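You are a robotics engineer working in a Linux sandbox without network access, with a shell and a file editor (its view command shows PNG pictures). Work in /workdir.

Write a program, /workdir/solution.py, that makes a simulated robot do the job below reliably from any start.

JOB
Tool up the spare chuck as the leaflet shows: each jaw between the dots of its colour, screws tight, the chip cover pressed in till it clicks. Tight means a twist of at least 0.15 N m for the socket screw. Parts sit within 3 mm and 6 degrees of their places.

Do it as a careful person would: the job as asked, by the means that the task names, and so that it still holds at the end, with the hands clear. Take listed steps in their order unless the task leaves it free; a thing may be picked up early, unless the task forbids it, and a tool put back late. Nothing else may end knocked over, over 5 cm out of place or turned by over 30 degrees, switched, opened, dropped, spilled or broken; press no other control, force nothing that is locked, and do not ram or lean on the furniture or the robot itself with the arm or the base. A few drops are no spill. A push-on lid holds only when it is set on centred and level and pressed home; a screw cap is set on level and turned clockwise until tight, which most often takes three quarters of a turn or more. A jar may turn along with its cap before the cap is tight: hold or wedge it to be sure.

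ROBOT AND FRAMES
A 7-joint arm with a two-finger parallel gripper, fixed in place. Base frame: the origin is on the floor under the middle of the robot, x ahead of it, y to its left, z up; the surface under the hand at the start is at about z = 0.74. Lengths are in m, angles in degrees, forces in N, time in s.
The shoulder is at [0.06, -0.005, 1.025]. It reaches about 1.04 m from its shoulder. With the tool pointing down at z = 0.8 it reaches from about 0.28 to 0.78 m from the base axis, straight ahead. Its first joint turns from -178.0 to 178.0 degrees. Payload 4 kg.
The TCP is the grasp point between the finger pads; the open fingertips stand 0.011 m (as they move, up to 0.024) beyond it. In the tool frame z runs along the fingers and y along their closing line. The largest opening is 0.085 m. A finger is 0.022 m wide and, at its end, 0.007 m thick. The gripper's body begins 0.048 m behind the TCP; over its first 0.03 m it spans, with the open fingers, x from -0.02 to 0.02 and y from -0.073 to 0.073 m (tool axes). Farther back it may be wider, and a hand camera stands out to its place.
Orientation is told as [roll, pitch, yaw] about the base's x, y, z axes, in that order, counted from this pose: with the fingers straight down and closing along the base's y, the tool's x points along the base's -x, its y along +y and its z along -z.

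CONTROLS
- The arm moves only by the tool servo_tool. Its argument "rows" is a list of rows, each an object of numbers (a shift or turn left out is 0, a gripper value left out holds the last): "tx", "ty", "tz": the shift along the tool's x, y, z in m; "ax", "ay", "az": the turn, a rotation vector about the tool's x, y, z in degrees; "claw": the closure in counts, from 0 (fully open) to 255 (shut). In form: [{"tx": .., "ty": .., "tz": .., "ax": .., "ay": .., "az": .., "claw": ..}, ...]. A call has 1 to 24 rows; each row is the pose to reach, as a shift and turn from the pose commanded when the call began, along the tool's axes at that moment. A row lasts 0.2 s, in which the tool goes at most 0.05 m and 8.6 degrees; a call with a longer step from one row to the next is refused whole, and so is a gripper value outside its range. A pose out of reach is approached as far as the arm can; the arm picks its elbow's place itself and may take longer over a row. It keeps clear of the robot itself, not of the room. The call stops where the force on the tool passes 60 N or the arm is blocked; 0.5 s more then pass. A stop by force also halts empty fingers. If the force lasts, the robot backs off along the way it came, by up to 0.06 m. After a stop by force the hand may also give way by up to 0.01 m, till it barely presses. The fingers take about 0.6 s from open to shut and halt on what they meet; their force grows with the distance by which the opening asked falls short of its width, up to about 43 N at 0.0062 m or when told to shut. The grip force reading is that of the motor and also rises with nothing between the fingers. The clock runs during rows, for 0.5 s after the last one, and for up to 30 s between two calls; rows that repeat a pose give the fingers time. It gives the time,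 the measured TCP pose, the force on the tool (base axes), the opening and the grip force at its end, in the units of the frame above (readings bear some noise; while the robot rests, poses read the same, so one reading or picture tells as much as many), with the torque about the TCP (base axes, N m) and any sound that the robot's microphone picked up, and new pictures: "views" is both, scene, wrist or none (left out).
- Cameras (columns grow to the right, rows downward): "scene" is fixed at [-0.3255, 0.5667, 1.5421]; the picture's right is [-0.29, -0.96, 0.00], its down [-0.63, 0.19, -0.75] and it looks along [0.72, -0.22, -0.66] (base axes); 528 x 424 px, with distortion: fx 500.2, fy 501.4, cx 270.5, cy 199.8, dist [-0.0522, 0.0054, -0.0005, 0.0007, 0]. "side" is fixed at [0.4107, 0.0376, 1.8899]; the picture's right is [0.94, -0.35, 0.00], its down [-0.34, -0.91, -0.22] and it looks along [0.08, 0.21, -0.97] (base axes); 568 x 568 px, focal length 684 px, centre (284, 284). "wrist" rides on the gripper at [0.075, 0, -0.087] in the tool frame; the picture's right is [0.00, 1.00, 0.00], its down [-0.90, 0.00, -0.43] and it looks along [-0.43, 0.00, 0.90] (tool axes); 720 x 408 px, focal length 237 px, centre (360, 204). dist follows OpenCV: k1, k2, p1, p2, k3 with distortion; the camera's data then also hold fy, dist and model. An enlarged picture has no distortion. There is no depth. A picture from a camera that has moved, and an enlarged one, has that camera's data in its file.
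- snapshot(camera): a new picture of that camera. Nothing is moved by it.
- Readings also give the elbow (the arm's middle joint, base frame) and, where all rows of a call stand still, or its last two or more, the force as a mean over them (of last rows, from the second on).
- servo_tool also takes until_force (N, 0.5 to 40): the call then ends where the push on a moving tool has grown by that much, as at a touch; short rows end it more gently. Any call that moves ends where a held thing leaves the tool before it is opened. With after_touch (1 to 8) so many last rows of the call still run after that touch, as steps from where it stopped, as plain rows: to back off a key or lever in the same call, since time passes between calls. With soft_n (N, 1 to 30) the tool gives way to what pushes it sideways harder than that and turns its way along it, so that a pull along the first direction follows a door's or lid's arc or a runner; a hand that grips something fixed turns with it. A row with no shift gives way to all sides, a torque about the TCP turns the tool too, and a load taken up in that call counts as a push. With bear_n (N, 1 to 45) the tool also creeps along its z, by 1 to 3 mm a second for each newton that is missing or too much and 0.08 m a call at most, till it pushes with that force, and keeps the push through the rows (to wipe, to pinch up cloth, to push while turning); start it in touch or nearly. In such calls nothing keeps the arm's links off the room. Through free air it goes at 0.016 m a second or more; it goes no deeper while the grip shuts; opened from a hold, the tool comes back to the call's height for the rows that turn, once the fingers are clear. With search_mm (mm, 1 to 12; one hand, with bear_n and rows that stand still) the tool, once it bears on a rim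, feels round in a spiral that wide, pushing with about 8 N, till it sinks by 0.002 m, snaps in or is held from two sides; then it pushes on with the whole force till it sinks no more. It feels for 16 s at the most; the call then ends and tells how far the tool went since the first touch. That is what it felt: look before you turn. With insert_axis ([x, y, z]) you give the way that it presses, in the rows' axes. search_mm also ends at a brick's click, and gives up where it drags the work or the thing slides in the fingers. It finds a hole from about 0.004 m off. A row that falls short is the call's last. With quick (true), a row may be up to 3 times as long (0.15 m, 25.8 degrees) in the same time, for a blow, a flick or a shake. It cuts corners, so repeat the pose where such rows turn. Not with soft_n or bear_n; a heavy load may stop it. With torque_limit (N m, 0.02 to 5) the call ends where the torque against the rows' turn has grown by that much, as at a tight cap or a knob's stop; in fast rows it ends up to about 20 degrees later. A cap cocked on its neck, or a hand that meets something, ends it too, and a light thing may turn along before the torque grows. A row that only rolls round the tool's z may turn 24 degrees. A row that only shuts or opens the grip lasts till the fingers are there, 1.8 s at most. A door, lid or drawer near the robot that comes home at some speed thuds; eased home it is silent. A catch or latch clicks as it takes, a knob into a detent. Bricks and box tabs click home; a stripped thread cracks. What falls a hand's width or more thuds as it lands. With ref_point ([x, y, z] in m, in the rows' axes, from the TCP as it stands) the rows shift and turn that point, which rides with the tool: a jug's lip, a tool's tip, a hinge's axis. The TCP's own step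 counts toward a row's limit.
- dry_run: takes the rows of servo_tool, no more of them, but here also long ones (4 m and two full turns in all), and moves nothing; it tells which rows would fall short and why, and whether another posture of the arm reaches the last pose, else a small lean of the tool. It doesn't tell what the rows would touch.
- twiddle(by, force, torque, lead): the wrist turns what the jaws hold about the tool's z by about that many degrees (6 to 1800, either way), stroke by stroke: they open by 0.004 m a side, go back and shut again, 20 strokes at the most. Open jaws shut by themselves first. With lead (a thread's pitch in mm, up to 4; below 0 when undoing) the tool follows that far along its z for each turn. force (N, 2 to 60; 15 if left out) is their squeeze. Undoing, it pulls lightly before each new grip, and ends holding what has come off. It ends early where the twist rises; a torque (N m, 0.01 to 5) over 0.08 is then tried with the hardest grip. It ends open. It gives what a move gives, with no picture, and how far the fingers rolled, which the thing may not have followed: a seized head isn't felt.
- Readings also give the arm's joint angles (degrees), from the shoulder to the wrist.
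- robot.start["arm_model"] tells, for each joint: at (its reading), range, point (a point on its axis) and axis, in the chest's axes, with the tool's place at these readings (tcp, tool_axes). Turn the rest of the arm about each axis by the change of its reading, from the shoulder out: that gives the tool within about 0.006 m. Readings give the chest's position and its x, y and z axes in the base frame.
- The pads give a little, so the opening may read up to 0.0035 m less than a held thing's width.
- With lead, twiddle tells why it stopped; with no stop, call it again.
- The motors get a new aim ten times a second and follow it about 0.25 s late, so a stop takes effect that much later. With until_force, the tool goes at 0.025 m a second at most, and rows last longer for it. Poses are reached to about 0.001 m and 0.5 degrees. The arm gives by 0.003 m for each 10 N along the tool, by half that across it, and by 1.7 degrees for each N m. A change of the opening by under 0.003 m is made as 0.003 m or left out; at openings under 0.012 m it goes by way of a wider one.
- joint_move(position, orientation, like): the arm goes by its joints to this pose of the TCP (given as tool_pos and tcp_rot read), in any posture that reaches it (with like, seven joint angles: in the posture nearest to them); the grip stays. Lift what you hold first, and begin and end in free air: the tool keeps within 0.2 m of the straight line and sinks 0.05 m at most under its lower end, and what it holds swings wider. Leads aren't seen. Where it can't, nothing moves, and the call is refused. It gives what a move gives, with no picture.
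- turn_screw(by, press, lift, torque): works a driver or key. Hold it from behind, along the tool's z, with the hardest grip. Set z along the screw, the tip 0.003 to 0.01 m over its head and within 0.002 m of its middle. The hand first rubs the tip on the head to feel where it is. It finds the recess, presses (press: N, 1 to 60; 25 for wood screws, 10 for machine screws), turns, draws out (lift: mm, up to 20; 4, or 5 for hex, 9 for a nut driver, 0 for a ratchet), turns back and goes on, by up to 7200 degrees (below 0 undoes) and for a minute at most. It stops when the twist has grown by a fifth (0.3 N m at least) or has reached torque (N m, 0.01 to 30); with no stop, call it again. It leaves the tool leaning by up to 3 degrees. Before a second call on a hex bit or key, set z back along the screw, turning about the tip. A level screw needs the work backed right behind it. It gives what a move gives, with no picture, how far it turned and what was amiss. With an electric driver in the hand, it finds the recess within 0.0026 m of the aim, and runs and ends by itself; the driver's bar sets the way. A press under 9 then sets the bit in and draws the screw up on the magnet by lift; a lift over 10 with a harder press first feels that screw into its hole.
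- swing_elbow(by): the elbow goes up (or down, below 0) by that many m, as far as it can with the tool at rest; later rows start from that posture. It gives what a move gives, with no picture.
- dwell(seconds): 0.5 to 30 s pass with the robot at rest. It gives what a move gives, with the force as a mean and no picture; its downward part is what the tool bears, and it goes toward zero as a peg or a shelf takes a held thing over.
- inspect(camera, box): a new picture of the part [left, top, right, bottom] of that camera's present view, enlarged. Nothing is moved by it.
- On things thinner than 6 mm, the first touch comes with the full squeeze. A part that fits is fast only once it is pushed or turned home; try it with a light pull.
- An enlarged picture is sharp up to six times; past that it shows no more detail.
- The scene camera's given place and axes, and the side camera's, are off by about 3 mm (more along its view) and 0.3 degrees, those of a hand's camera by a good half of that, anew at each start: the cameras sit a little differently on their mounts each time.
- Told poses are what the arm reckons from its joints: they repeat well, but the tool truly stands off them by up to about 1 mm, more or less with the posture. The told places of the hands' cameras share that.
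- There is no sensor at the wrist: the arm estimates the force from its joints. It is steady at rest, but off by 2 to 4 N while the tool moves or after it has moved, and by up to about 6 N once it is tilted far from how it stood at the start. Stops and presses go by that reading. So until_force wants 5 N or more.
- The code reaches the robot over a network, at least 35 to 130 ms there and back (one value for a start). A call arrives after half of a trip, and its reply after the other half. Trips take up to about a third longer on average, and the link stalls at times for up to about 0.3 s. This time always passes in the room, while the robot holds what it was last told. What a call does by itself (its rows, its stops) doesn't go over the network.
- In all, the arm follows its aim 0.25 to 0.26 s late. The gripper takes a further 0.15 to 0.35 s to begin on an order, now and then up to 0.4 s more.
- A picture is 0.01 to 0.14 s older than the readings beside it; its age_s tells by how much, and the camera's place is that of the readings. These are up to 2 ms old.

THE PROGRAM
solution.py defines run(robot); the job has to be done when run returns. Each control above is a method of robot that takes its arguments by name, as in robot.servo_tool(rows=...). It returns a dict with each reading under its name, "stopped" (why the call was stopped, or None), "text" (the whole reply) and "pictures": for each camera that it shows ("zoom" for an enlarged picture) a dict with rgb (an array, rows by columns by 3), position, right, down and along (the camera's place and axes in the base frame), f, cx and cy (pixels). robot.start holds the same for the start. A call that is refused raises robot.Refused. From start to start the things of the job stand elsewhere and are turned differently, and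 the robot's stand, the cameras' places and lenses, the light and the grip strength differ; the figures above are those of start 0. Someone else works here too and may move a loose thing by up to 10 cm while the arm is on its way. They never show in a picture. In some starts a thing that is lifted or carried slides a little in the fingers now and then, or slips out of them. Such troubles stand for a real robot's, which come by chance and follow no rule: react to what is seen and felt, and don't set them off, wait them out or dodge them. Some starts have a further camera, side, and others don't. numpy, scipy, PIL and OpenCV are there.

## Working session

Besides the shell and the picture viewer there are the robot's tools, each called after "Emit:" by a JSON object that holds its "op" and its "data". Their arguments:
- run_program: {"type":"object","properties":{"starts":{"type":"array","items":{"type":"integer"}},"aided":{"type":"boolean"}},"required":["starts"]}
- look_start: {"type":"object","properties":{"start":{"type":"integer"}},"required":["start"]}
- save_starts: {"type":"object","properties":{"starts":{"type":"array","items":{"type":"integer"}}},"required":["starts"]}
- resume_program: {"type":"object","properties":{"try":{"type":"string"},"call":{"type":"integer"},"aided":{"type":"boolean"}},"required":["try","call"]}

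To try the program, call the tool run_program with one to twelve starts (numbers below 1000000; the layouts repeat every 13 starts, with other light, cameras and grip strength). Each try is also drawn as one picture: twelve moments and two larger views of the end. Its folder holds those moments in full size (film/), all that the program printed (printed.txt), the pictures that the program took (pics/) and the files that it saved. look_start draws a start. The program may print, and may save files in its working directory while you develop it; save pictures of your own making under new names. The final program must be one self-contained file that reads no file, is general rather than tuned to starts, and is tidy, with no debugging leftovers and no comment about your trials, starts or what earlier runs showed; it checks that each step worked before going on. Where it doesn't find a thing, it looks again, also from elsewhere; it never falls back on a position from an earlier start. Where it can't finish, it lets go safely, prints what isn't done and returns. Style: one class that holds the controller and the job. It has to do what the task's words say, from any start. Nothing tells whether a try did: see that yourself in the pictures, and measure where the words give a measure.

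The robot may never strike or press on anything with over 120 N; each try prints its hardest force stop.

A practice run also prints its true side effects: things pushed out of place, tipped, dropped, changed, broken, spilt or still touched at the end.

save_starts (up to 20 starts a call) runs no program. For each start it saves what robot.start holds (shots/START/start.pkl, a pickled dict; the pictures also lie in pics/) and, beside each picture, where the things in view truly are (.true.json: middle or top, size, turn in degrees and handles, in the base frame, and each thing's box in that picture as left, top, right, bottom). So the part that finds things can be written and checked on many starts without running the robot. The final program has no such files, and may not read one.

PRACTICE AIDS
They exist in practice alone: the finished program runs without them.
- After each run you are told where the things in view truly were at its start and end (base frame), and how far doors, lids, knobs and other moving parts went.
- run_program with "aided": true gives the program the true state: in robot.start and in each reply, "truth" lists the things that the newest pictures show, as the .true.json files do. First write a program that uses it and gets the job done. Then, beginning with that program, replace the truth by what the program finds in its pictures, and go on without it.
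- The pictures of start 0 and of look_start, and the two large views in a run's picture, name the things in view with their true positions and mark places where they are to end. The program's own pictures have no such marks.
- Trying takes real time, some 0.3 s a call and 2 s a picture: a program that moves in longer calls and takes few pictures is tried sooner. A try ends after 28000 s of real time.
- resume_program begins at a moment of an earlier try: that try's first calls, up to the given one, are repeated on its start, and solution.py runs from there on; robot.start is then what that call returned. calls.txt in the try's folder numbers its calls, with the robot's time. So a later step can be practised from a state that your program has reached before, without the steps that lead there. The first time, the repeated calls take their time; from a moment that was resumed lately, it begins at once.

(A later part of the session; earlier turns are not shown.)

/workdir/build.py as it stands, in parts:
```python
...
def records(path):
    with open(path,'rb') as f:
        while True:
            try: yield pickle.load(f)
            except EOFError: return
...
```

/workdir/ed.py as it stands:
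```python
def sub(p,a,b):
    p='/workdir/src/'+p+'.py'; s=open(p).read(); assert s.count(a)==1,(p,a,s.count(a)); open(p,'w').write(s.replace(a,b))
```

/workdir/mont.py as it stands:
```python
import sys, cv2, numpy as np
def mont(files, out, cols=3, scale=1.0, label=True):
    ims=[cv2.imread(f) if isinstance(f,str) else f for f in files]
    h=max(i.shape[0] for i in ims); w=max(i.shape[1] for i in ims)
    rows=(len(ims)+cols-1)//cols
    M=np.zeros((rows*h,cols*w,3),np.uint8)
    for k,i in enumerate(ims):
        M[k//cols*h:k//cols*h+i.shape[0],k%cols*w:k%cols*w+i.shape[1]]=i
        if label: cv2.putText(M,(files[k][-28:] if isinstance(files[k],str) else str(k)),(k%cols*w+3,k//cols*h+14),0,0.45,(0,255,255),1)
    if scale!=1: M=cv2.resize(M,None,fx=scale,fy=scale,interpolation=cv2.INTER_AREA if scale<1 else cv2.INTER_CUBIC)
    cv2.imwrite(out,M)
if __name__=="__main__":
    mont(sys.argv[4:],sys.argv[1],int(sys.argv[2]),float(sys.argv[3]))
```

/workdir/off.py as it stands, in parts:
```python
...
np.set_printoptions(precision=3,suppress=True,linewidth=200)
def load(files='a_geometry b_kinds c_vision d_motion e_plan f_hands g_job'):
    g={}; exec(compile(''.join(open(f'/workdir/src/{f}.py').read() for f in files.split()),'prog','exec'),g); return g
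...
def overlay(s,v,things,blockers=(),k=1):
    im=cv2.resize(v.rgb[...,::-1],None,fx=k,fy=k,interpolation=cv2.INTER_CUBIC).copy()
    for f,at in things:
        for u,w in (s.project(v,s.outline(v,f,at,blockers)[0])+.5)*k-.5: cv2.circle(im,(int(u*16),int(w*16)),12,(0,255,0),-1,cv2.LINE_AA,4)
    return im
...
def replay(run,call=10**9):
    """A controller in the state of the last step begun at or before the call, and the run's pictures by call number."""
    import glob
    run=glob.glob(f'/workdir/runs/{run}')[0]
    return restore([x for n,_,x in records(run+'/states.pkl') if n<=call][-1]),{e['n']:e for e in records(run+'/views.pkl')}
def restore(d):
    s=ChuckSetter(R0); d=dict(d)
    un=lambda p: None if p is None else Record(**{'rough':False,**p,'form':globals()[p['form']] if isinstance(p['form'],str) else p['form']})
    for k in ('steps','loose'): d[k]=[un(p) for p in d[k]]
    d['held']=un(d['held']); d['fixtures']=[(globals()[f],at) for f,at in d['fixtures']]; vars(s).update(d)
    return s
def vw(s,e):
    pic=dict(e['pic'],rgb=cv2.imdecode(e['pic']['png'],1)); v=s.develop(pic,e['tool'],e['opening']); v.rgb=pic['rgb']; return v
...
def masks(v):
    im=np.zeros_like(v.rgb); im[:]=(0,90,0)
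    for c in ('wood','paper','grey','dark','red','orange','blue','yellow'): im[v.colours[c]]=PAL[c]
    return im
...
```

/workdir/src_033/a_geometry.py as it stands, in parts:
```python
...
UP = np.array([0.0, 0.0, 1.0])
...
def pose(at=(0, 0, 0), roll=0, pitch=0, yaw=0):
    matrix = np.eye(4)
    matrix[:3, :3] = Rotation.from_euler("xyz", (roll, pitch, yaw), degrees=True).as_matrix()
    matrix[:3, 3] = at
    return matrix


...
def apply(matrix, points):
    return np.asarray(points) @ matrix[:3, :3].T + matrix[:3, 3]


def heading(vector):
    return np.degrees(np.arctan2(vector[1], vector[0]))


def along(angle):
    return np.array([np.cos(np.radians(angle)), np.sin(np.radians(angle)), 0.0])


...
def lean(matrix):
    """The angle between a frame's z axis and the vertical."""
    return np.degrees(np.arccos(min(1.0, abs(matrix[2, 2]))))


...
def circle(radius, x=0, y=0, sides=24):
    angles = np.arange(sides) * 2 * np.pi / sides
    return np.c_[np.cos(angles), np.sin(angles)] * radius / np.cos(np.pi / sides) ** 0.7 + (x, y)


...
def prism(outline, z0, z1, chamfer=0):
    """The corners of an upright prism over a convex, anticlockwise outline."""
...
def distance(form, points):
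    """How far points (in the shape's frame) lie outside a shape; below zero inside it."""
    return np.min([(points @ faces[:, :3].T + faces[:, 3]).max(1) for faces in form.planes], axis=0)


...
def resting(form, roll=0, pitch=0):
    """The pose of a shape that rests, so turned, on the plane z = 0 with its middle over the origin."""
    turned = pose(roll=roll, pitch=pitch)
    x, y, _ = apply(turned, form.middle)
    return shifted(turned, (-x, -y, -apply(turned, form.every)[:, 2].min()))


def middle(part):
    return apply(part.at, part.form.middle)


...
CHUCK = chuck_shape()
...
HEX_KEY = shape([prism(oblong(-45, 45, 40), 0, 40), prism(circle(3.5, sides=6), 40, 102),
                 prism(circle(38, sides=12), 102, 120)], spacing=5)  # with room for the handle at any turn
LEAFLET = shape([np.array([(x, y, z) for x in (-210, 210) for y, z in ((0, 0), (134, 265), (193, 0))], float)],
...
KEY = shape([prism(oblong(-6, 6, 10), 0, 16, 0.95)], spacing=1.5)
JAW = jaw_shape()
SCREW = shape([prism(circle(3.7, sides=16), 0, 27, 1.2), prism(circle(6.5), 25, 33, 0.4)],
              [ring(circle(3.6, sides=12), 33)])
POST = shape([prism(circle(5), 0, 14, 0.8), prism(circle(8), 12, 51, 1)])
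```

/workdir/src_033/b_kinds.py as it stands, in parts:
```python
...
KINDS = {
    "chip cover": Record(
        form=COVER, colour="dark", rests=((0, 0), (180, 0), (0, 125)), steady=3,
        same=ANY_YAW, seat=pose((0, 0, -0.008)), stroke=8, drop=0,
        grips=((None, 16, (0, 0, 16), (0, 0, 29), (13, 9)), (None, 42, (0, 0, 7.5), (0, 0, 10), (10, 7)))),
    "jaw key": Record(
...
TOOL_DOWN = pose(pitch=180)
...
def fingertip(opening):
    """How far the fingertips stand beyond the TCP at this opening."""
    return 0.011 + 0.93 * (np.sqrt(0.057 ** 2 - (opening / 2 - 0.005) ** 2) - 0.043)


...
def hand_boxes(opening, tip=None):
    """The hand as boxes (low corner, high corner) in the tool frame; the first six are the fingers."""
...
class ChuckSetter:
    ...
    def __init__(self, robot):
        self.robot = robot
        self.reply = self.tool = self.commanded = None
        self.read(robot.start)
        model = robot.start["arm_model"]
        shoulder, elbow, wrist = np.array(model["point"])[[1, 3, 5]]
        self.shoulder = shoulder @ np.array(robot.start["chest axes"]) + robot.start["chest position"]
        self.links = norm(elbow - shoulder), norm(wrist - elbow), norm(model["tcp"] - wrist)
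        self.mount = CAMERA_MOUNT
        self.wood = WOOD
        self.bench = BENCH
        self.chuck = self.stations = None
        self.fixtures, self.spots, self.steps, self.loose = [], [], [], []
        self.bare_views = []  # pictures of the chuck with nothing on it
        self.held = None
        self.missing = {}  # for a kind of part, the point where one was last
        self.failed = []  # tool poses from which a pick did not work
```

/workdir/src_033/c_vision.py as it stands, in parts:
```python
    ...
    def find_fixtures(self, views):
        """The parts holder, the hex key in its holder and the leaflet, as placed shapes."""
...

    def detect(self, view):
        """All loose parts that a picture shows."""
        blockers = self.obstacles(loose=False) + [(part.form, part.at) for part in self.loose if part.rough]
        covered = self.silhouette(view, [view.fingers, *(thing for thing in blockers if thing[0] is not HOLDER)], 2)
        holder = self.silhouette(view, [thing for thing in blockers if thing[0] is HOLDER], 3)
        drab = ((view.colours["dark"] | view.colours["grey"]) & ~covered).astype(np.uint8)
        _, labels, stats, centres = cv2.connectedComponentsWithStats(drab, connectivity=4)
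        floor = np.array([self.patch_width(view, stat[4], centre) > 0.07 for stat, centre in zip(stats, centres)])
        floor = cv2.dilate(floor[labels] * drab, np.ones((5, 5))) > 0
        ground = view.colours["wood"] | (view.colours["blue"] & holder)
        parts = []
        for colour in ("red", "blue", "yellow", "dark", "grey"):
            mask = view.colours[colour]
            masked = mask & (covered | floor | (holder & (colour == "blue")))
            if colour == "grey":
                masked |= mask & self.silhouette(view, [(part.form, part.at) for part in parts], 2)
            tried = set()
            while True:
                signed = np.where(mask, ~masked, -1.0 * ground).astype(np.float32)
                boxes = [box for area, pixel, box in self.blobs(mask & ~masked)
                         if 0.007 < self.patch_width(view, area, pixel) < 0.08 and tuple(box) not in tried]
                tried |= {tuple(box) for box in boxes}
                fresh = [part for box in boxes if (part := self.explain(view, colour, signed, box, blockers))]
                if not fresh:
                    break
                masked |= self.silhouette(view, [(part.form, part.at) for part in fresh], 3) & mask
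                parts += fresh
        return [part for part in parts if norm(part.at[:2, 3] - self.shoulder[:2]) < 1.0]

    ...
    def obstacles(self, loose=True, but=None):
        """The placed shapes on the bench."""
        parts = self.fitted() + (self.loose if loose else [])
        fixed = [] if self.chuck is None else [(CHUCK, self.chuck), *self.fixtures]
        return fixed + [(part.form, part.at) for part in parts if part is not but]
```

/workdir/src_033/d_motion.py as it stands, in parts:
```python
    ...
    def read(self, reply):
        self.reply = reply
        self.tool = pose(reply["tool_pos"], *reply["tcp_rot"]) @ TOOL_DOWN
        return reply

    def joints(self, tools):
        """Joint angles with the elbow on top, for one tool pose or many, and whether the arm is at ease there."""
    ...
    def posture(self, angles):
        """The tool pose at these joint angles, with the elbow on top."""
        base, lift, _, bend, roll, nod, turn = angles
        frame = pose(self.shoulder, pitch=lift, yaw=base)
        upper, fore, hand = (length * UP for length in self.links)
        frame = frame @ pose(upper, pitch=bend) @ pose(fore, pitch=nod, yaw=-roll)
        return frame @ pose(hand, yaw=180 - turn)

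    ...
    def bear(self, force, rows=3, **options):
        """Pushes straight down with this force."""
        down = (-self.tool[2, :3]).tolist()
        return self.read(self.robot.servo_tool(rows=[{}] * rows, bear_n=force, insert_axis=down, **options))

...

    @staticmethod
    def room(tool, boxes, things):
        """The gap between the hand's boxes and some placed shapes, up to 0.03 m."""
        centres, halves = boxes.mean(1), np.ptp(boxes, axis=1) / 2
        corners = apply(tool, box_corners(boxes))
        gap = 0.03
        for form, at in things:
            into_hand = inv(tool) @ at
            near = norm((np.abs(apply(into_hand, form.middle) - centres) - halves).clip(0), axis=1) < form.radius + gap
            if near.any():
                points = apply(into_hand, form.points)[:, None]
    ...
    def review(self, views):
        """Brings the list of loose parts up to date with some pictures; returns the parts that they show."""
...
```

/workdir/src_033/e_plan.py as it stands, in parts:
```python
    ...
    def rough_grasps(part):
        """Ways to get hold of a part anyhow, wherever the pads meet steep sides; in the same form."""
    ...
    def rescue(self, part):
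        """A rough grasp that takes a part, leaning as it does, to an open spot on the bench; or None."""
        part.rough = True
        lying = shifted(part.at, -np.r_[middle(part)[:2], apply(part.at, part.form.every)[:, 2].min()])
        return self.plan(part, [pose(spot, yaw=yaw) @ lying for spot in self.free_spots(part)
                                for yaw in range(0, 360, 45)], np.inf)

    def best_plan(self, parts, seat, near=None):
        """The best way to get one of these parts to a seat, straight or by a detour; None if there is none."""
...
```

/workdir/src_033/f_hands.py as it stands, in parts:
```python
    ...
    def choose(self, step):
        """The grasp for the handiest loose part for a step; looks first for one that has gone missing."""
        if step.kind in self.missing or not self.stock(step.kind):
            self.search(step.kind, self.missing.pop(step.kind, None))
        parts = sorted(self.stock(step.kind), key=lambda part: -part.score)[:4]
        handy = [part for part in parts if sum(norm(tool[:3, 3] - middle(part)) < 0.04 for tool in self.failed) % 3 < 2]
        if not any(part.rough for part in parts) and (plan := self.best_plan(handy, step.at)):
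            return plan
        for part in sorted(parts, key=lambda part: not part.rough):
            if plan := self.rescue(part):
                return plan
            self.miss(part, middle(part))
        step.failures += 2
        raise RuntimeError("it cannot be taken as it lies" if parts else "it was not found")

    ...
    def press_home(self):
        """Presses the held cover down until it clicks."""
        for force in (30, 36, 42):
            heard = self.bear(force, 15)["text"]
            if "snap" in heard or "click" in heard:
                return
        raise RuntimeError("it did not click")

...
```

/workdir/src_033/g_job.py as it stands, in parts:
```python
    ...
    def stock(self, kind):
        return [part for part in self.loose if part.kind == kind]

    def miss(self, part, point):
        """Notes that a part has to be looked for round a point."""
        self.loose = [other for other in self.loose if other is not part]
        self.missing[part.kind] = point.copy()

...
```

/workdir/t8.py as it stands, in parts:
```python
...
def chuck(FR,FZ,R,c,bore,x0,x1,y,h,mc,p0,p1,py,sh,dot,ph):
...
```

```bash
cd /workdir && grep -n "do jaw key (blue)" -A22 runs/034_start714/out.txt | head -40 | cut -c1-200; cat > t23.py <<'EOF'
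from off import *
d=sys.argv[1]; V={e['n']:e for e in records(f'runs/{d}/views.pkl')}; ims=[]
ns=[n for n in V if n>=int(sys.argv[2])][:int(sys.argv[3])]
for n in ns:
    e=V[n]; st=dict(e['state']); st.pop('bare'); s=restore(st); v=vw(s,e)
    conf=s.confirm; L=[]
    def c(view,part,b):
        r=conf(view,part,b); print(n,part.kind,np.round(middle(part),3),np.round(part.at[2,:3],2),'match %.2f share %.2f'%(part.match,getattr(part,'share',-1)),r); L.append(part); return r
    s.confirm=c
    P=s.detect(v); ims+=[np.vstack([overlay(s,v,[(p.form,p.at) for p in P])[:,110:610],masks(v)[:,110:610]])]
cv2.imwrite('pics/x.jpg',np.hstack(ims))
EOF
n=$(grep "search jaw key" runs/034_start714/out.txt | head -1 | awk '{print $1}'); python3 t23.py 034_start714 $n 3
```

```text
76:  98  141.9  > do jaw key (blue)
77-  98  141.9    > choose jaw key (blue)
78-  98  141.9    < choose plan(jaw key@[0.2614 0.2293 0.748 ]/l0/s1.64 cost 31 tilt 7 open 0.032 tool <[0.2614 0.2288 0.7731] [180.    7.   90.5]>) cpu 0.1
79- 101  148.2    > review [view]
80- 101  148.2    < review [jaw key@[0.2598 0.2289 0.748 ]/l0/s1.60] cpu 0.2
81- 101  148.2    > grip plan(jaw key@[0.2598 0.2289 0.748 ]/l0/s1.60 cost 27 tilt 7 open 0.032 tool <[0.2598 0.2284 0.7731] [180.    7.   90.9]>)
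82- 104  151.8      fit track KEY share 0.63 mm [0.   0.21 0.  ] deg [0.   0.   0.09]
83- 104  151.8      colour 1.00
84- 107  156.8    ! FAIL grip RuntimeError('it slipped out of the fingers')
85- 107  156.8  ! FAIL do RuntimeError('it slipped out of the fingers')
86-jaw key (blue): it slipped out of the fingers
87- 107  156.8  > recover
88: 109  159.4  > do jaw key (blue)
89- 109  159.4    > choose jaw key (blue)
90- 109  159.4      > search jaw key [0.2598 0.2287 0.8084]
91- 116  172.8        > review [view, view, view]
92- 116  172.8        < review [yellow jaw@[0.3519 0.2961 0.758 ]/l0/s1.50, red jaw@[0.3966 0.2124 0.758 ]/l0/s1.37] cpu 1.3
93- 131  200.6        > strays jaw key [view, view, view, view, view, view]
94- 131  200.6        < strays [] cpu 0.6
95- 131  200.6        > review [view, view, view, view, view, view]
96- 131  200.6        < review [stop post@[0.7289 0.0389 0.7655]/l0/s1.60, red jaw@[0.3966 0.2127 0.758 ]/l0/s1.58, blue jaw@[0.56   0.3516 0.758 ]/l0/s1.55, screw@[0.7509 0.0832 0.7456]/l83/s1.43, st
97- 150  226.8        > review [view, view, view, view, view, view, view, view, view]
98- 150  226.8        < review [red jaw@[0.3971 0.2122 0.758 ]/l0/s1.68, blue jaw@[0.5602 0.3514 0.758 ]/l0/s1.60, yellow jaw@[0.3522 0.2963 0.758 ]/l0/s1.59, stop post@[ 0.8641 -0.1648  0.7655]/l0/s1
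99- 169  258.5        > review [view, view, view, view, view, view, view, view, view]
100- 169  258.5        < review [red jaw@[0.3973 0.2124 0.758 ]/l0/s1.68, blue jaw@[0.5606 0.3512 0.758 ]/l0/s1.61, stop post@[0.7295 0.0377 0.7655]/l0/s1.58, yellow jaw@[0.3522 0.2959 0.758 ]/l0/s1.5
101- 188  284.6        > review [view, view, view, view, view, view, view, view, view]
102- 188  284.6        < review [red jaw@[0.3973 0.2119 0.758 ]/l0/s1.69, yellow jaw@[0.3516 0.296  0.758 ]/l0/s1.61, stop post@[ 0.8649 -0.1652  0.7655]/l0/s1.50, blue jaw@[0.5604 0.3514 0.758 ]/l0/s
103- 188  284.6    ! FAIL choose RuntimeError('it was not found')
104- 188  284.6  ! FAIL do RuntimeError('it was not found')
105-jaw key (blue): it was not found
106- 188  284.6  > recover
107: 189  291.1  > do jaw key (blue)
108- 189  291.1    > choose jaw key (blue)
109- 189  291.1      > search jaw key None
110- 205  319.5        > strays jaw key [view, view, view, view, view, view]
111- 205  319.5        < strays [] cpu 0.6
112- 205  319.5        > review [view, view, view, view, view, view]
113- 205  319.5        < review [stop post@[0.7288 0.0386 0.7655]/l0/s1.64, red jaw@[0.3962 0.2125 0.758 ]/l0/s1.61, blue jaw@[0.5598 0.3512 0.758 ]/l0/s1.53, screw@[0.7505 0.0832 0.7456]/l83/s1.43, s
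114- 224  345.0        > review [view, view, view, view, view, view, view, view, view]
115- 224  345.0        < review [red jaw@[0.397  0.2121 0.758 ]/l0/s1.67, yellow jaw@[0.3519 0.2961 0.758 ]/l0/s1.61, blue jaw@[0.5606 0.351  0.758 ]/l0/s1.52, stop post@[ 0.8646 -0.1648  0.7655]/l0/s
112 red jaw [0.396 0.213 0.758] [0. 0. 1.] match 0.57 share 0.62 True
112 red jaw [0.397 0.216 0.758] [0. 0. 1.] match 0.50 share 0.25 False
112 red jaw [0.399 0.212 0.755] [ 0. -1.  0.] match 0.56 share 0.24 False
112 red jaw [0.39  0.214 0.754] [-0.52  0.   -0.86] match 0.56 share 0.27 False
112 red jaw [0.388 0.22  0.755] [0. 1. 0.] match 0.53 share 0.19 False
112 yellow jaw [0.351 0.296 0.758] [0. 0. 1.] match 0.89 share 0.48 True
112 yellow jaw [0.35  0.296 0.758] [ 0.  0. -1.] match 0.80 share 0.24 True
112 yellow jaw [0.349 0.296 0.758] [ 0.  0. -1.] match 0.80 share 0.18 False
112 yellow jaw [0.352 0.304 0.754] [-0.52  0.   -0.86] match 0.78 share 0.18 False
114 red jaw [0.397 0.212 0.758] [0. 0. 1.] match 0.67 share 0.58 True
114 red jaw [0.393 0.202 0.758] [0. 0. 1.] match 0.60 share 0.16 False
114 red jaw [0.398 0.211 0.755] [0. 1. 0.] match 0.64 share 0.14 False
114 red jaw [0.386 0.21  0.758] [ 0.  0. -1.] match 0.63 share 0.18 False
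114 red jaw [0.393 0.21  0.767] [1. 0. 0.] match 0.62 share 0.22 False
116 yellow jaw [0.352 0.296 0.758] [0. 0. 1.] match 0.91 share 0.47 True
116 yellow jaw [0.349 0.296 0.758] [ 0.  0. -1.] match 0.79 share 0.19 False
116 yellow jaw [0.358 0.298 0.755] [ 0. -1.  0.] match 0.78 share 0.21 False
```

View /workdir/pics/x.jpg

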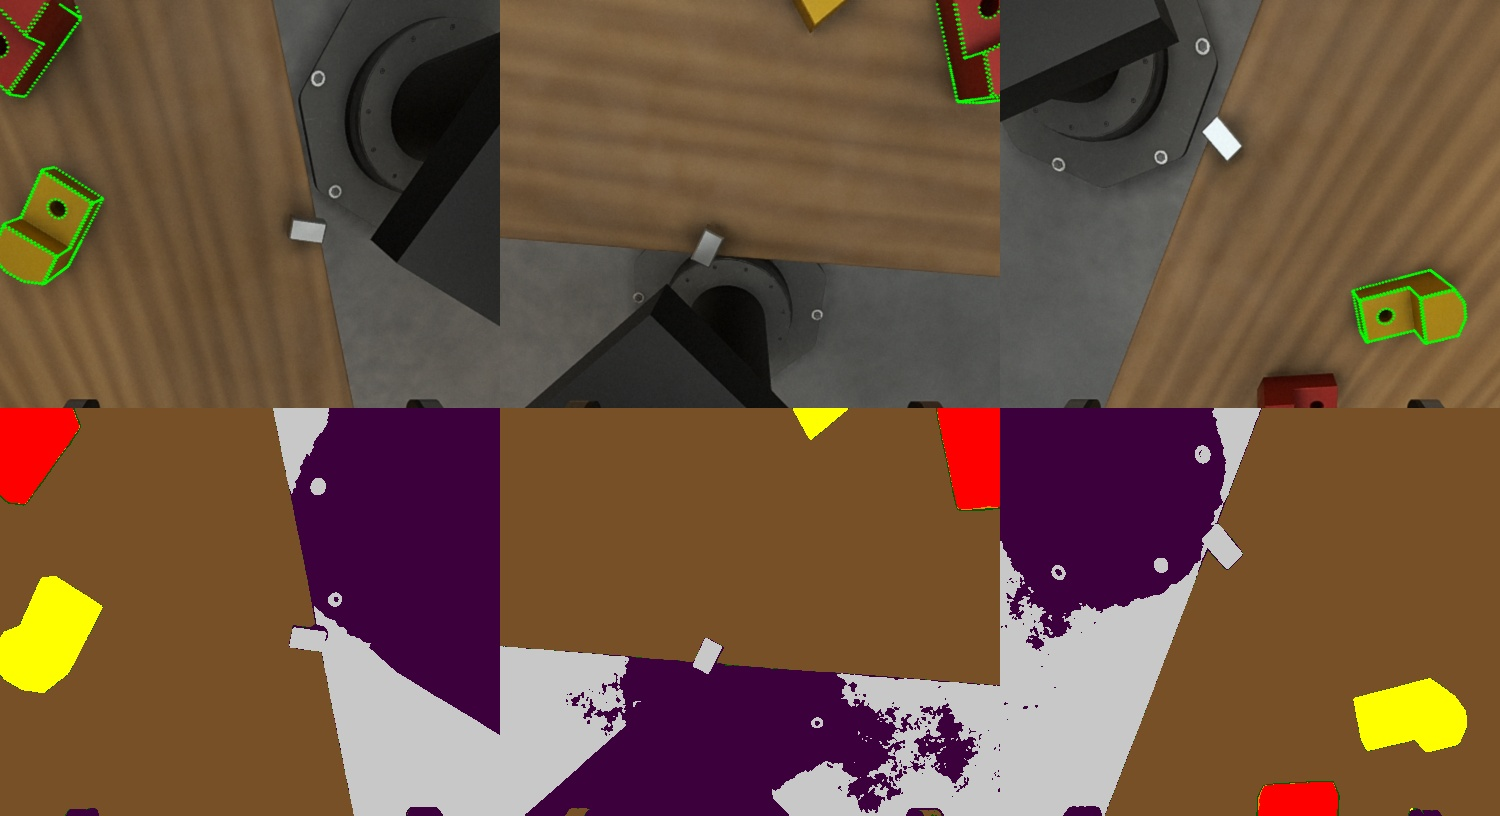

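```bash
cd /workdir && grep -n "do screw (red)" -A200 runs/034_start717/out.txt | grep -v "fit \|colour\|shows\|> review" | head -75 | cut -c1-190; n=$(grep "search screw" runs/034_start717/out.txt | tail -1 | awk '{print $1}'); python3 t23.py 034_start717 $((n+12)) 4 >/dev/null; python3 -c "
import cv2; im=cv2.imread('pics/x.jpg'); cv2.imwrite('pics/x.jpg',im[:408])"
```

```text
161: 167  236.3  > do screw (red)
162- 167  236.3    > choose screw (red)
163- 167  236.3    < choose plan(screw@[0.4493 0.1265 0.7627]/l0/s1.25 cost 2 tilt 0 open 0.026 tool <[0.4493 0.1265 0.7932] [180.   0.  45.]>) cpu 0.9
165- 169  240.0    < review [screw@[0.4487 0.1269 0.7627]/l0/s1.40, screw@[0.4851 0.0896 0.7627]/l0/s1.33] cpu 0.2
167- 171  242.5    < review [screw@[0.4851 0.0898 0.7627]/l0/s1.38, screw@[0.4488 0.127  0.7627]/l0/s1.23] cpu 0.2
168- 171  242.5    > grip plan(screw@[0.4488 0.127  0.7627]/l0/s1.23 cost 1 tilt 0 open 0.026 tool <[0.4488 0.127  0.7932] [180.   0.  15.]>)
171- 177  251.1    < grip <[0.4078 0.4778 0.8197] [ 0.  0. 30.]> cpu 0.1
172- 177  251.1    > insert <[0.4078 0.4778 0.8197] [ 0.  0. 30.]>
173- 178  255.3    ! FAIL insert RuntimeError('it slipped out of the fingers')
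174- 178  255.3  ! FAIL do RuntimeError('it slipped out of the fingers')
175-screw (red): it slipped out of the fingers
176- 178  255.3  > recover
177- 180  257.9    > audit
182- 194  279.2      > strays screw [view, view, view, view, view, view]
189- 194  279.2      < strays [screw@[0.471  0.3736 0.7474]/l79/s0.63] cpu 3.5
206: 194  279.2  > do screw (red)
207- 194  279.2    > choose screw (red)
208- 194  279.2      > search screw [0.4525 0.3801 0.9283]
209- 209  310.0        > strays screw [view, view, view, view, view, view]
216- 209  310.0        < strays [screw@[0.4721 0.3734 0.7451]/l80/s0.63] cpu 3.5
218- 209  310.0        < review [stop post@[0.2618 0.2802 0.7657]/l0/s1.71, screw@[0.3656 0.2648 0.7458]/l83/s1.64, stop post@[0.4682 0.4222 0.7657]/l0/s1.42] cpu 2.1
219- 209  310.0      > rescue screw@[0.4721 0.3734 0.7451]/l80/s0.63
220- 209  310.0      > rescue screw@[0.3656 0.2648 0.7458]/l83/s1.64
221- 209  310.0      < rescue plan(screw@[0.3656 0.2648 0.7458]/l83/s1.64 cost 37 tilt 0 open 0.025 tool <[0.3679 0.2629 0.7657] [180.   0. 120.]>) cpu 0.5
222- 209  310.0    < choose plan(screw@[0.3656 0.2648 0.7458]/l83/s1.64 cost 37 tilt 0 open 0.025 tool <[0.3679 0.2629 0.7657] [180.   0. 120.]>) cpu 8.0
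223- 210  321.0    > grip plan(screw@[0.3656 0.2648 0.7458]/l83/s1.64 cost 37 tilt 0 open 0.025 tool <[0.3679 0.2629 0.7657] [180.   0. 120.]>)
224- 215  329.2    < grip <[0.3751 0.2865 0.7438] [  0.   83.  -55.1]> cpu 0.0
225- 215  329.2    > set_down <[0.3751 0.2865 0.7438] [  0.   83.  -55.1]>
226- 218  333.9      > let_go
227- 220  336.5      < let_go screw@[0.3656 0.2648 0.7458]/l83/s1.64 cpu 0.0
228: 220  336.5  > do screw (red)
229- 220  336.5    > choose screw (red)
230- 220  336.5      > search screw [0.3845 0.2731 0.7458]
232- 228  352.7        < review [stop post@[0.2612 0.2805 0.7657]/l0/s1.69, screw@[0.4713 0.373  0.7458]/l83/s1.69, screw@[0.3856 0.2735 0.7458]/l83/s1.48, stop post@[0.4683 0.4226 0.7657]/l
233- 228  352.7    < choose plan(screw@[0.4851 0.0898 0.7627]/l0/s1.38 cost 5 tilt 0 open 0.026 tool <[0.4851 0.0898 0.7932] [180.    0.   74.9]>) cpu 2.9
235- 230  358.5    < review [screw@[0.4851 0.0897 0.7627]/l0/s1.34] cpu 0.1
236- 230  358.5    > grip plan(screw@[0.4851 0.0897 0.7627]/l0/s1.34 cost 3 tilt 0 open 0.026 tool <[0.4851 0.0897 0.7932] [180.   0.  75.]>)
239- 236  366.9    < grip <[0.4078 0.4778 0.8197] [  0.   0. -30.]> cpu 0.1
240- 236  366.9    > insert <[0.4078 0.4778 0.8197] [  0.   0. -30.]>
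245- 244  379.5    > let_go
246- 246  382.2    < let_go screw@[0.4851 0.09   0.7627]/l0/s1.34 cpu 0.0
247- 246  382.2    > sits screw (red)
252- 248  384.0    < sits True cpu 0.1
253- 248  384.0    > tighten screw (red)
254- 266  493.4      > twist view 3.600
255- 297  528.6      < twist 0.333 cpu 0.1
256- 299  531.8      > sits screw (red) [0.006]
261- 301  533.5      < sits True cpu 0.1
262- 301  533.5  > do screw (blue)
263- 301  533.5    > choose screw (blue)
264- 301  533.5    < choose plan(screw@[0.3856 0.2735 0.7458]/l83/s1.48 cost 129 tilt 32 open 0.026 tool <[0.3965 0.2582 0.7678] [180.   32.  -54.5]>) cpu 0.5
266- 303  538.0    < review [screw@[0.3858 0.2729 0.7458]/l83/s1.29] cpu 0.3
267- 303  538.0    > grip plan(screw@[0.3858 0.2729 0.7458]/l83/s1.29 cost 128 tilt 32 open 0.026 tool <[0.3971 0.2579 0.7678] [180.   32.  -52.7]>)
270- 309  547.3    < grip <[0.2974 0.4482 0.8197] [  0.   0. -15.]> cpu 0.1
271- 309  547.3    > insert <[0.2974 0.4482 0.8197] [  0.   0. -15.]>
276- 317  559.9    > let_go
277- 319  562.5    < let_go screw@[0.3856 0.2729 0.7458]/l83/s1.29 cpu 0.0
278- 319  562.5    > sits screw (blue)
283- 322  566.2    < sits True cpu 0.1
284- 322  566.2    > tighten screw (blue)
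285- 340  677.1      > twist view 3.600
286- 371  714.4      < twist 0.262 cpu 0.1
287- 373  718.1      > sits screw (blue) [0.006]
292- 375  719.8      < sits True cpu 0.1
293- 375  719.8  > do screw (yellow)
294- 375  719.8    > choose screw (yellow)
295- 375  719.8      > rescue screw@[0.4713 0.373  0.7458]/l83/s1.69
296- 375  719.8    ! FAIL choose RuntimeError('it cannot be taken as it lies')
297- 375  719.8  ! FAIL do RuntimeError('it cannot be taken as it lies')
298-screw (yellow): it cannot be taken as it lies
299- 375  719.8  > recover
300- 376  730.9    > audit
305- 390  751.1      > strays screw [view, view, view, view, view, view]
312- 390  751.1      < strays [screw@[0.4712 0.3735 0.7466]/l80/s0.59] cpu 3.7
339- 390  751.1  > do screw (yellow)
```

View /workdir/pics/x.jpg

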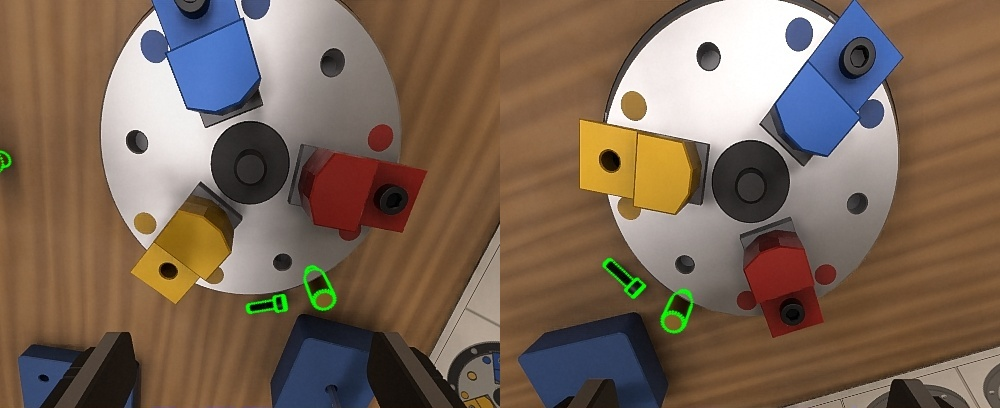

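```bash
cd /workdir && cat > t24.py <<'EOF'
from off import *
s,V=replay('034_start717',375)
p=s.stock('screw')[0]; step=next(x for x in s.steps if not x.done)
s.tool=pose(middle(p)+.2*UP)@TOOL_DOWN; s.reply=dict(s.reply); s.reply['joint angles']=s.joints(s.tool)[0][0]
print([ (t['name'],t['centre'],t['size'],t['yaw']) for t in V[max(V)]['truth']][:3], [(a[:3,3],heading(a[:3,0])) for f,a in s.fixtures], middle(p), p.at[:3,2])
names={id(CHUCK):'chuck',id(HEX_KEY):'hex',id(POST):'post',id(JAW):'jaw'}
G=list(s.rough_grasps(p)); print(len(G))
res=[]
for c,tool,w,_ in G:
    if not s.joints(tool)[1][0]: continue
    b=hand_boxes(w+.006,fingertip(w)); gaps={}
    for f,a in s.obstacles(but=p):
        g=s.room(tool,b,[(f,a)]); n=names.get(id(f),'o'); gaps[n]=min(gaps.get(n,1),g)
    res.append((min(gaps.values()),round(w*1e3),round(lean(tool)),round(heading(tool[:3,1])),{k:round(v*1e3,1) for k,v in gaps.items() if v<.01}))
res.sort(key=lambda r:-r[0])
for r in res[:12]: print(r)
print('no hex'); 
res.sort(key=lambda r:-min([v for k,v in r[4].items() if k!='hex']+[10]))
for r in res[:6]: print(r)
res.sort(key=lambda r:-min([v for k,v in r[4].items() if k!='post']+[10]))
for r in res[:6]: print(r)
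EOF
python3 t24.py
```

```text
[] [(array([0.471, 0.147, 0.74 ]), np.float64(134.36364956653017)), (array([0.556, 0.383, 0.74 ]), np.float64(129.6091655683863)), (array([0.496, 0.585, 0.74 ]), np.float64(-45.14796554470779))] [0.471 0.373 0.746] [0.344 0.931 0.122]
582
(np.float64(-0.003981651678126252), 34, 14, -120, {'chuck': np.float64(7.6), 'hex': np.float64(-4.0), 'jaw': np.float64(-2.0), 'post': np.float64(-3.9)})
(np.float64(-0.0041329118691351766), 33, 14, -135, {'chuck': np.float64(4.4), 'o': np.float64(6.6), 'hex': np.float64(-4.1), 'jaw': np.float64(0.5), 'post': np.float64(1.1)})
(np.float64(-0.005106046678019012), 33, 14, -135, {'chuck': np.float64(7.6), 'o': np.float64(8.1), 'hex': np.float64(-5.1), 'jaw': np.float64(2.3), 'post': np.float64(4.9)})
(np.float64(-0.00651363172820317), 8, 32, 165, {'chuck': np.float64(-6.5), 'jaw': np.float64(-5.2)})
(np.float64(-0.00651363172820317), 8, 32, -15, {'chuck': np.float64(-6.5), 'jaw': np.float64(-5.2)})
(np.float64(-0.0075191389151768595), 14, 7, 150, {'chuck': np.float64(-7.5), 'hex': np.float64(-6.8), 'jaw': np.float64(2.6)})
(np.float64(-0.0075191389151768595), 14, 7, 150, {'chuck': np.float64(-7.5), 'o': np.float64(9.8), 'hex': np.float64(-7.3), 'jaw': np.float64(3.4)})
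(np.float64(-0.0075191389151768595), 14, 7, -30, {'chuck': np.float64(-7.5), 'hex': np.float64(-6.6), 'jaw': np.float64(2.6)})
(np.float64(-0.0075191389151768595), 14, 7, -30, {'chuck': np.float64(-7.5), 'o': np.float64(9.8), 'hex': np.float64(-7.1), 'jaw': np.float64(3.4)})
(np.float64(-0.0075191389151768595), 14, 7, -30, {'chuck': np.float64(-7.5), 'hex': np.float64(-7.1), 'jaw': np.float64(5.4), 'post': np.float64(7.5)})
(np.float64(-0.007759306705027877), 34, 14, -120, {'chuck': np.float64(7.6), 'hex': np.float64(-3.0), 'jaw': np.float64(-4.8), 'post': np.float64(-7.8)})
(np.float64(-0.007938032221509135), 14, 7, 150, {'chuck': np.float64(-7.5), 'hex': np.float64(-7.9), 'jaw': np.float64(5.4), 'post': np.float64(7.5)})
no hex
(np.float64(-0.013087043893051674), 33, 0, -135, {'hex': np.float64(-13.1)})
(np.float64(-0.013087043893051674), 33, 0, -135, {'hex': np.float64(-13.1)})
(np.float64(-0.01558704389305162), 33, 0, -135, {'hex': np.float64(-15.6)})
(np.float64(-0.01558704389305162), 33, 0, -135, {'hex': np.float64(-15.6)})
(np.float64(-0.0194841457689949), 33, 7, -135, {'hex': np.float64(-19.5)})
(np.float64(-0.019510824364706355), 33, 7, -135, {'hex': np.float64(-19.5)})
(np.float64(-0.010582738250494194), 34, 14, -90, {'chuck': np.float64(-1.1), 'hex': np.float64(0.4), 'jaw': np.float64(1.3), 'post': np.float64(-10.6)})
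(np.float64(-0.011022248260406112), 34, 14, -105, {'chuck': np.float64(7.7), 'hex': np.float64(-1.7), 'jaw': np.float64(-1.8), 'post': np.float64(-11.0)})
(np.float64(-0.003981651678126252), 34, 14, -120, {'chuck': np.float64(7.6), 'hex': np.float64(-4.0), 'jaw': np.float64(-2.0), 'post': np.float64(-3.9)})
(np.float64(-0.0041329118691351766), 33, 14, -135, {'chuck': np.float64(4.4), 'o': np.float64(6.6), 'hex': np.float64(-4.1), 'jaw': np.float64(0.5), 'post': np.float64(1.1)})
(np.float64(-0.007759306705027877), 34, 14, -120, {'chuck': np.float64(7.6), 'hex': np.float64(-3.0), 'jaw': np.float64(-4.8), 'post': np.float64(-7.8)})
(np.float64(-0.010040549095176451), 34, 14, -90, {'chuck': np.float64(-4.9), 'hex': np.float64(1.4), 'jaw': np.float64(-2.5), 'post': np.float64(-10.0)})
```

```bash
cd /workdir && python3 - <<'EOF'
import json,glob
for f in sorted(glob.glob('shots/60*/pics/*side.true.json')+glob.glob('shots/60*/*side.true.json'))[:3]:
    d=json.load(open(f)); T=d if isinstance(d,list) else d.get('things',d)
    for t in T:
        if 'hex' in t['name']: print(t)
EOF
ls shots/600 shots/600/pics | head -20
```

```text
{'name': 't-handle hex key', 'centre': [0.555, 0.384, 0.803], 'size': [0.076, 0.018, 0.114], 'yaw': -51.0, 'tilt': 0, 'foot_top_z': [0.746, 0.86], 'box': [286, 427, 326, 471]}
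{'name': 'hex key holder', 'centre': [0.555, 0.384, 0.76], 'size': [0.09, 0.08, 0.04], 'yaw': -51.0, 'tilt': 0, 'foot_top_z': [0.74, 0.78], 'box': [268, 415, 340, 490]}
{'name': 't-handle hex key', 'centre': [0.606, -0.356, 0.803], 'size': [0.076, 0.018, 0.114], 'yaw': -76.0, 'tilt': 0, 'foot_top_z': [0.746, 0.86], 'box': [369, 369, 387, 415]}
shots/600:
pics
start.pkl

shots/600/pics:
000_scene.json
000_scene.png
000_scene.true.json
000_side.json
000_side.png
000_side.true.json
000_wrist.json
000_wrist.png
000_wrist.true.json
```

```bash
cd /workdir && cat > t25.py <<'EOF'
# rescue coverage next to the flange
from off import *
import glob,off
rng=np.random.default_rng(int(sys.argv[1])); runs=sorted(glob.glob('runs/034*')); N=int(sys.argv[2]); bad=[]; t0=time.time()
ST={d:[(name,x) for n,name,x in records(d+'/states.pkl')] for d in runs}
for kind in sys.argv[3:]:
    kind=next(k for k in KINDS if k.endswith(kind)); traits=KINDS[kind]; no=0
    for k in range(N):
        while True:
            d=runs[rng.integers(len(runs))]
            S=[x for name,x in ST[d] if [q for q in x['steps'] if q['name']==name][0]['kind']==kind]
            if S: break
        st=dict(S[rng.integers(len(S))]); st.pop('bare'); s=restore(st); s.failed=[]
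        rest=traits.rests[rng.integers(3)] if traits.form in (KEY,JAW) else (0,83) if traits.form is SCREW else (0,90) if traits.form is POST else (0,125)
        while True:
            r=rng.uniform(.105,.15); az=rng.uniform(-130,130); xy=s.chuck[:3,3]+r*along(heading(s.shoulder-s.chuck[:3,3])+az); xy[2]=s.bench
            at=pose(xy,yaw=rng.uniform(0,360))@resting(traits.form,*rest)
            if min(distance(f,apply(inv(a),apply(at,traits.form.points))).min() for f,a in s.obstacles())>.0005: break
        p=Record(kind=kind,form=traits.form,at=at,score=1.5,rough=False); s.loose.append(p)
        s.tool=pose(xy+.2*UP)@TOOL_DOWN; s.reply=dict(s.reply); s.reply['joint angles']=s.joints(s.tool)[0][0]
        if not s.rescue(p):
            no+=1; near=sorted((round(distance(f,apply(inv(a),[middle(p)]))[0]*1e3),[n for n,v in vars(off).items() if v is f and n.isupper()][0]) for f,a in s.obstacles(but=p))[:3]
            print('  no',kind,d[-3:],'r %.3f az %.0f R %.2f'%(r,az,norm(xy[:2]-s.shoulder[:2])),near,flush=True)
    print(kind,no,'of',N,'%.0fs'%(time.time()-t0),flush=True)
EOF
(timeout 560 python3 t25.py 1 60 key post > o1.txt 2>&1 &); timeout 560 python3 t25.py 1 100 screw > o2.txt 2>&1; sleep 100; cat o1.txt o2.txt
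```

```text
Traceback (most recent call last):
  File "/workdir/t25.py", line 14, in <module>
    rest=traits.rests[rng.integers(3)] if traits.form in (KEY,JAW) else (0,83) if traits.form is SCREW else (0,90) if traits.form is POST else (0,125)
                                          ^^^^^^^^^^^^^^^^^^^^^^^^
ValueError: operands could not be broadcast together with shapes (204,3) (444,3) 
```

```bash
cd /workdir && sed -i 's/if traits.form in (KEY,JAW) else/if traits.form is KEY or traits.form is JAW else/' t25.py; (timeout 560 python3 t25.py 1 50 key post > o1.txt 2>&1 &); timeout 560 python3 t25.py 1 100 screw > o2.txt 2>&1; sleep 120; cat o1.txt o2.txt
```

```text
jaw key 0 of 50 122s
  no stop post 720 r 0.134 az 116 R 0.66 [(34, 'CHUCK'), (35, 'POST'), (45, 'HEX_KEY')]
stop post 1 of 50 212s
egers(3)] if traits.form is KEY or traits.form is JAW else (0,83) if traits.form is SCREW else (0,90) if traits.form is POST else (0,125)
                                          ^^^^^^^^^^^^^^^^^^^^^^^^
ValueError: operands could not be broadcast together with shapes (204,3) (720,3) 
  no screw 711 r 0.127 az 125 R 0.66 [(27, 'CHUCK'), (29, 'HEX_KEY'), (63, 'POST')]
  no screw 716 r 0.114 az -109 R 0.56 [(14, 'CHUCK'), (17, 'POST'), (74, 'LEAFLET')]
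  no screw 711 r 0.140 az 76 R 0.57 [(25, 'POST'), (40, 'CHUCK'), (43, 'POST')]
  no screw 710 r 0.123 az 115 R 0.69 [(23, 'CHUCK'), (33, 'HEX_KEY'), (58, 'HOLDER')]
  no screw 719 r 0.108 az 120 R 0.55 [(8, 'CHUCK'), (23, 'HOLDER'), (29, 'HEX_KEY')]
  no screw 717 r 0.126 az 100 R 0.56 [(25, 'HEX_KEY'), (26, 'CHUCK'), (36, 'POST')]
  no screw 720 r 0.134 az 116 R 0.66 [(34, 'CHUCK'), (35, 'POST'), (45, 'HEX_KEY')]
  no screw 710 r 0.123 az 116 R 0.70 [(23, 'CHUCK'), (30, 'HEX_KEY'), (58, 'HOLDER')]
  no screw 713 r 0.121 az -115 R 0.64 [(21, 'CHUCK'), (28, 'POST'), (33, 'POST')]
screw 9 of 100 170s
```

```bash
cd /workdir && cat > /tmp/e.py <<'EOF'
from ed import sub
sub('a_geometry','''''','''''') if False else None
import glob
for f in glob.glob('src/*.py'):
    if 'room for the handle' in open(f).read(): name=f[4:-3]
sub(name,'''                 prism(circle(38, sides=12), 102, 120)], spacing=5)  # with room for the handle at any turn''',
'''                 apply(pose((0, 0, 111), pitch=90), prism(circle(9, sides=12), -38, 38))], spacing=4)''')
sub('c_vision','''        floor = cv2.dilate(floor[labels] * drab, np.ones((5, 5))) > 0
''','''        floor = (cv2.dilate(floor[labels] * drab, np.ones((5, 5))) > 0) & ~self.bench_mask(view)
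''')
sub('c_vision','''    def detect(self, view):''','''    @staticmethod
    def bench_mask(view):
        """The pixels that surely lie within the bench's edges."""
        wood = cv2.morphologyEx(view.colours["wood"].astype(np.uint8), cv2.MORPH_OPEN, np.ones((5, 5)))
        mask = np.zeros_like(wood)
        if lines := cv2.findContours(wood, cv2.RETR_EXTERNAL, cv2.CHAIN_APPROX_SIMPLE)[0]:
            cv2.fillConvexPoly(mask, cv2.convexHull(max(lines, key=cv2.contourArea)), 1)
        return cv2.erode(mask, np.ones((5, 5))) > 0

    def detect(self, view):''')
sub('d_motion','''        self.tool = pose(reply["tool_pos"], *reply["tcp_rot"]) @ TOOL_DOWN
''','''        self.tool = pose(reply["tool_pos"], *reply["tcp_rot"]) @ TOOL_DOWN
        self.heard += reply.get("text", "").partition("heard:")[2].partition("\\n")[0]
''')
sub('b_kinds','''        self.reply = self.tool = self.commanded = None
''','''        self.reply = self.tool = self.commanded = None
        self.heard = ""  # the sounds so far
''')
sub('f_hands','''        """Presses the held cover down until it clicks."""
        for force in (30, 36, 42):
            heard = self.bear(force, 15)["text"]
            if "snap" in heard or "click" in heard:
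''','''        """Presses the held cover down until it has clicked, and not popped out since."""
        for force in (30, 36, 42):
            self.bear(force, 15)
            if any(sound in self.heard.rpartition("pop")[2] for sound in ("snap", "click")):
''')
sub('f_hands','''        parts = sorted(self.stock(step.kind), key=lambda part: -part.score)[:4]
        handy = [part for part in parts if sum(norm(tool[:3, 3] - middle(part)) < 0.04 for tool in self.failed) % 3 < 2]
        if not any(part.rough for part in parts) and (plan := self.best_plan(handy, step.at)):
            return plan
        for part in sorted(parts, key=lambda part: not part.rough):
            if plan := self.rescue(part):
                return plan
            self.miss(part, middle(part))
        step.failures += 2
''','''        parts = sorted(self.stock(step.kind), key=lambda part: (not part.rough, -part.score))[:4]
        handy = [part for part in parts if not part.rough
                 and sum(norm(tool[:3, 3] - middle(part)) < 0.04 for tool in self.failed) % 3 < 2]
        for part in parts:
            if plan := (None if part.rough else self.best_plan(handy, step.at)) or self.rescue(part):
                return plan
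            handy = [other for other in handy if other is not part]
            self.miss(part, middle(part))
        step.failures += 2
''')
EOF
PYTHONPATH=/workdir python3 /tmp/e.py; grep -h "heard" runs/034*/trace.txt | grep -o "heard: [a-z, ]*" | sed 's/ stopped.*//; s/ q $//; s/ the tool.*//' | sort | uniq -c; python3 -c "
import pickle; s=pickle.load(open('shots/0/start.pkl','rb')); print(s.keys())"; n=$(grep "search jaw key" runs/034_start714/out.txt | head -1 | awk '{print $1}'); python3 t23.py 034_start714 $n 3 | grep key
cat > t26.py <<'EOF'
# hex key yaw and detections, old against new, on the survey views
from off import *
import glob
for d in sorted(glob.glob('runs/'+sys.argv[1])):
    V=list(records(d+'/views.pkl')); E=[e for e in V if 'survey' in e['who'] and 'sweep' in e['who']]
    st=dict([x for n,name,x in records(d+'/states.pkl')][0]); st.pop('bare',None); s=restore(st); views=[vw(s,e) for e in E]
    old=[heading(a[:3,0]) for f,a in s.fixtures if f is HEX_KEY]; n0=len(s.loose)
    fit=s.fit; L=[]
    def f(v,form,*a,**k):
        r=fit(v,form,*a,**k)
        if form is HEX_KEY: L.append((round(heading(r[0][:3,0])),round(float(r[1]),2)))
        return r
    s.fit=f; s.fixtures=s.find_fixtures(views); s.loose=[]; s.review(views)
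    print(d[-3:],int(d[-3:])%13,np.round(old),L,n0,len(s.loose),flush=True)
EOF
python3 t26.py '034*'
```

```text
      3 heard: pop
     15 heard: snap
      6 heard: thud
dict_keys(['stopped', 'text', 'time', 'tool_pos', 'tcp_rot', 'wrist_force', 'ft_torque', 'opening', 'grip_force', 'joint angles', 'elbow', 'chest position', 'chest axes', 'pictures', 'arm_model'])
112 jaw key [0.225 0.226 0.748] [0. 0. 1.] match 0.60 share 0.51 True
112 jaw key [0.227 0.226 0.75 ] [0. 1. 0.] match 0.69 share 0.25 False
112 jaw key [0.225 0.225 0.746] [-1.  0.  0.] match 0.52 share 0.31 False
112 jaw key [0.229 0.225 0.75 ] [0. 1. 0.] match 0.51 share 0.23 False
114 jaw key [0.225 0.226 0.748] [0. 0. 1.] match 0.55 share 0.41 True
114 jaw key [0.228 0.226 0.75 ] [0. 1. 0.] match 0.63 share 0.30 False
114 jaw key [0.228 0.229 0.75 ] [0. 1. 0.] match 0.51 share 0.27 False
116 jaw key [0.225 0.226 0.748] [0. 0. 1.] match 0.65 share 0.23 True
116 jaw key [0.225 0.226 0.75 ] [0. 1. 0.] match 0.71 share 0.30 True
116 jaw key [0.225 0.223 0.746] [-1.  0.  0.] match 0.55 share 0.27 False
116 jaw key [0.227 0.229 0.75 ] [0. 1. 0.] match 0.53 share 0.40 False
710 8 [148.] [(58, 0.36), (147, 0.27)] 13 13
711 9 [148.] [(58, 0.22), (148, 0.24)] 13 13
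712 10 [74.] [(73, 0.29), (164, 0.31)] 13 13
713 11 [114.] [(24, 0.2), (114, 0.33)] 13 12
714 12 [146.] [(55, 0.18), (146, 0.24)] 13 13
715 0 [153.] [(63, 0.27), (154, 0.36)] 13 13
716 1 [98.] [(7, 0.28), (97, 0.38)] 13 13
717 2 [130.] [(39, 0.27), (130, 0.32)] 13 13
718 3 [138.] [(47, 0.27), (138, 0.31)] 13 13
719 4 [103.] [(13, 0.21), (103, 0.32)] 13 13
720 5 [108.] [(18, 0.24), (108, 0.3)] 13 13
721 6 [87.] [(87, 0.34), (176, 0.25)] 13 13
```

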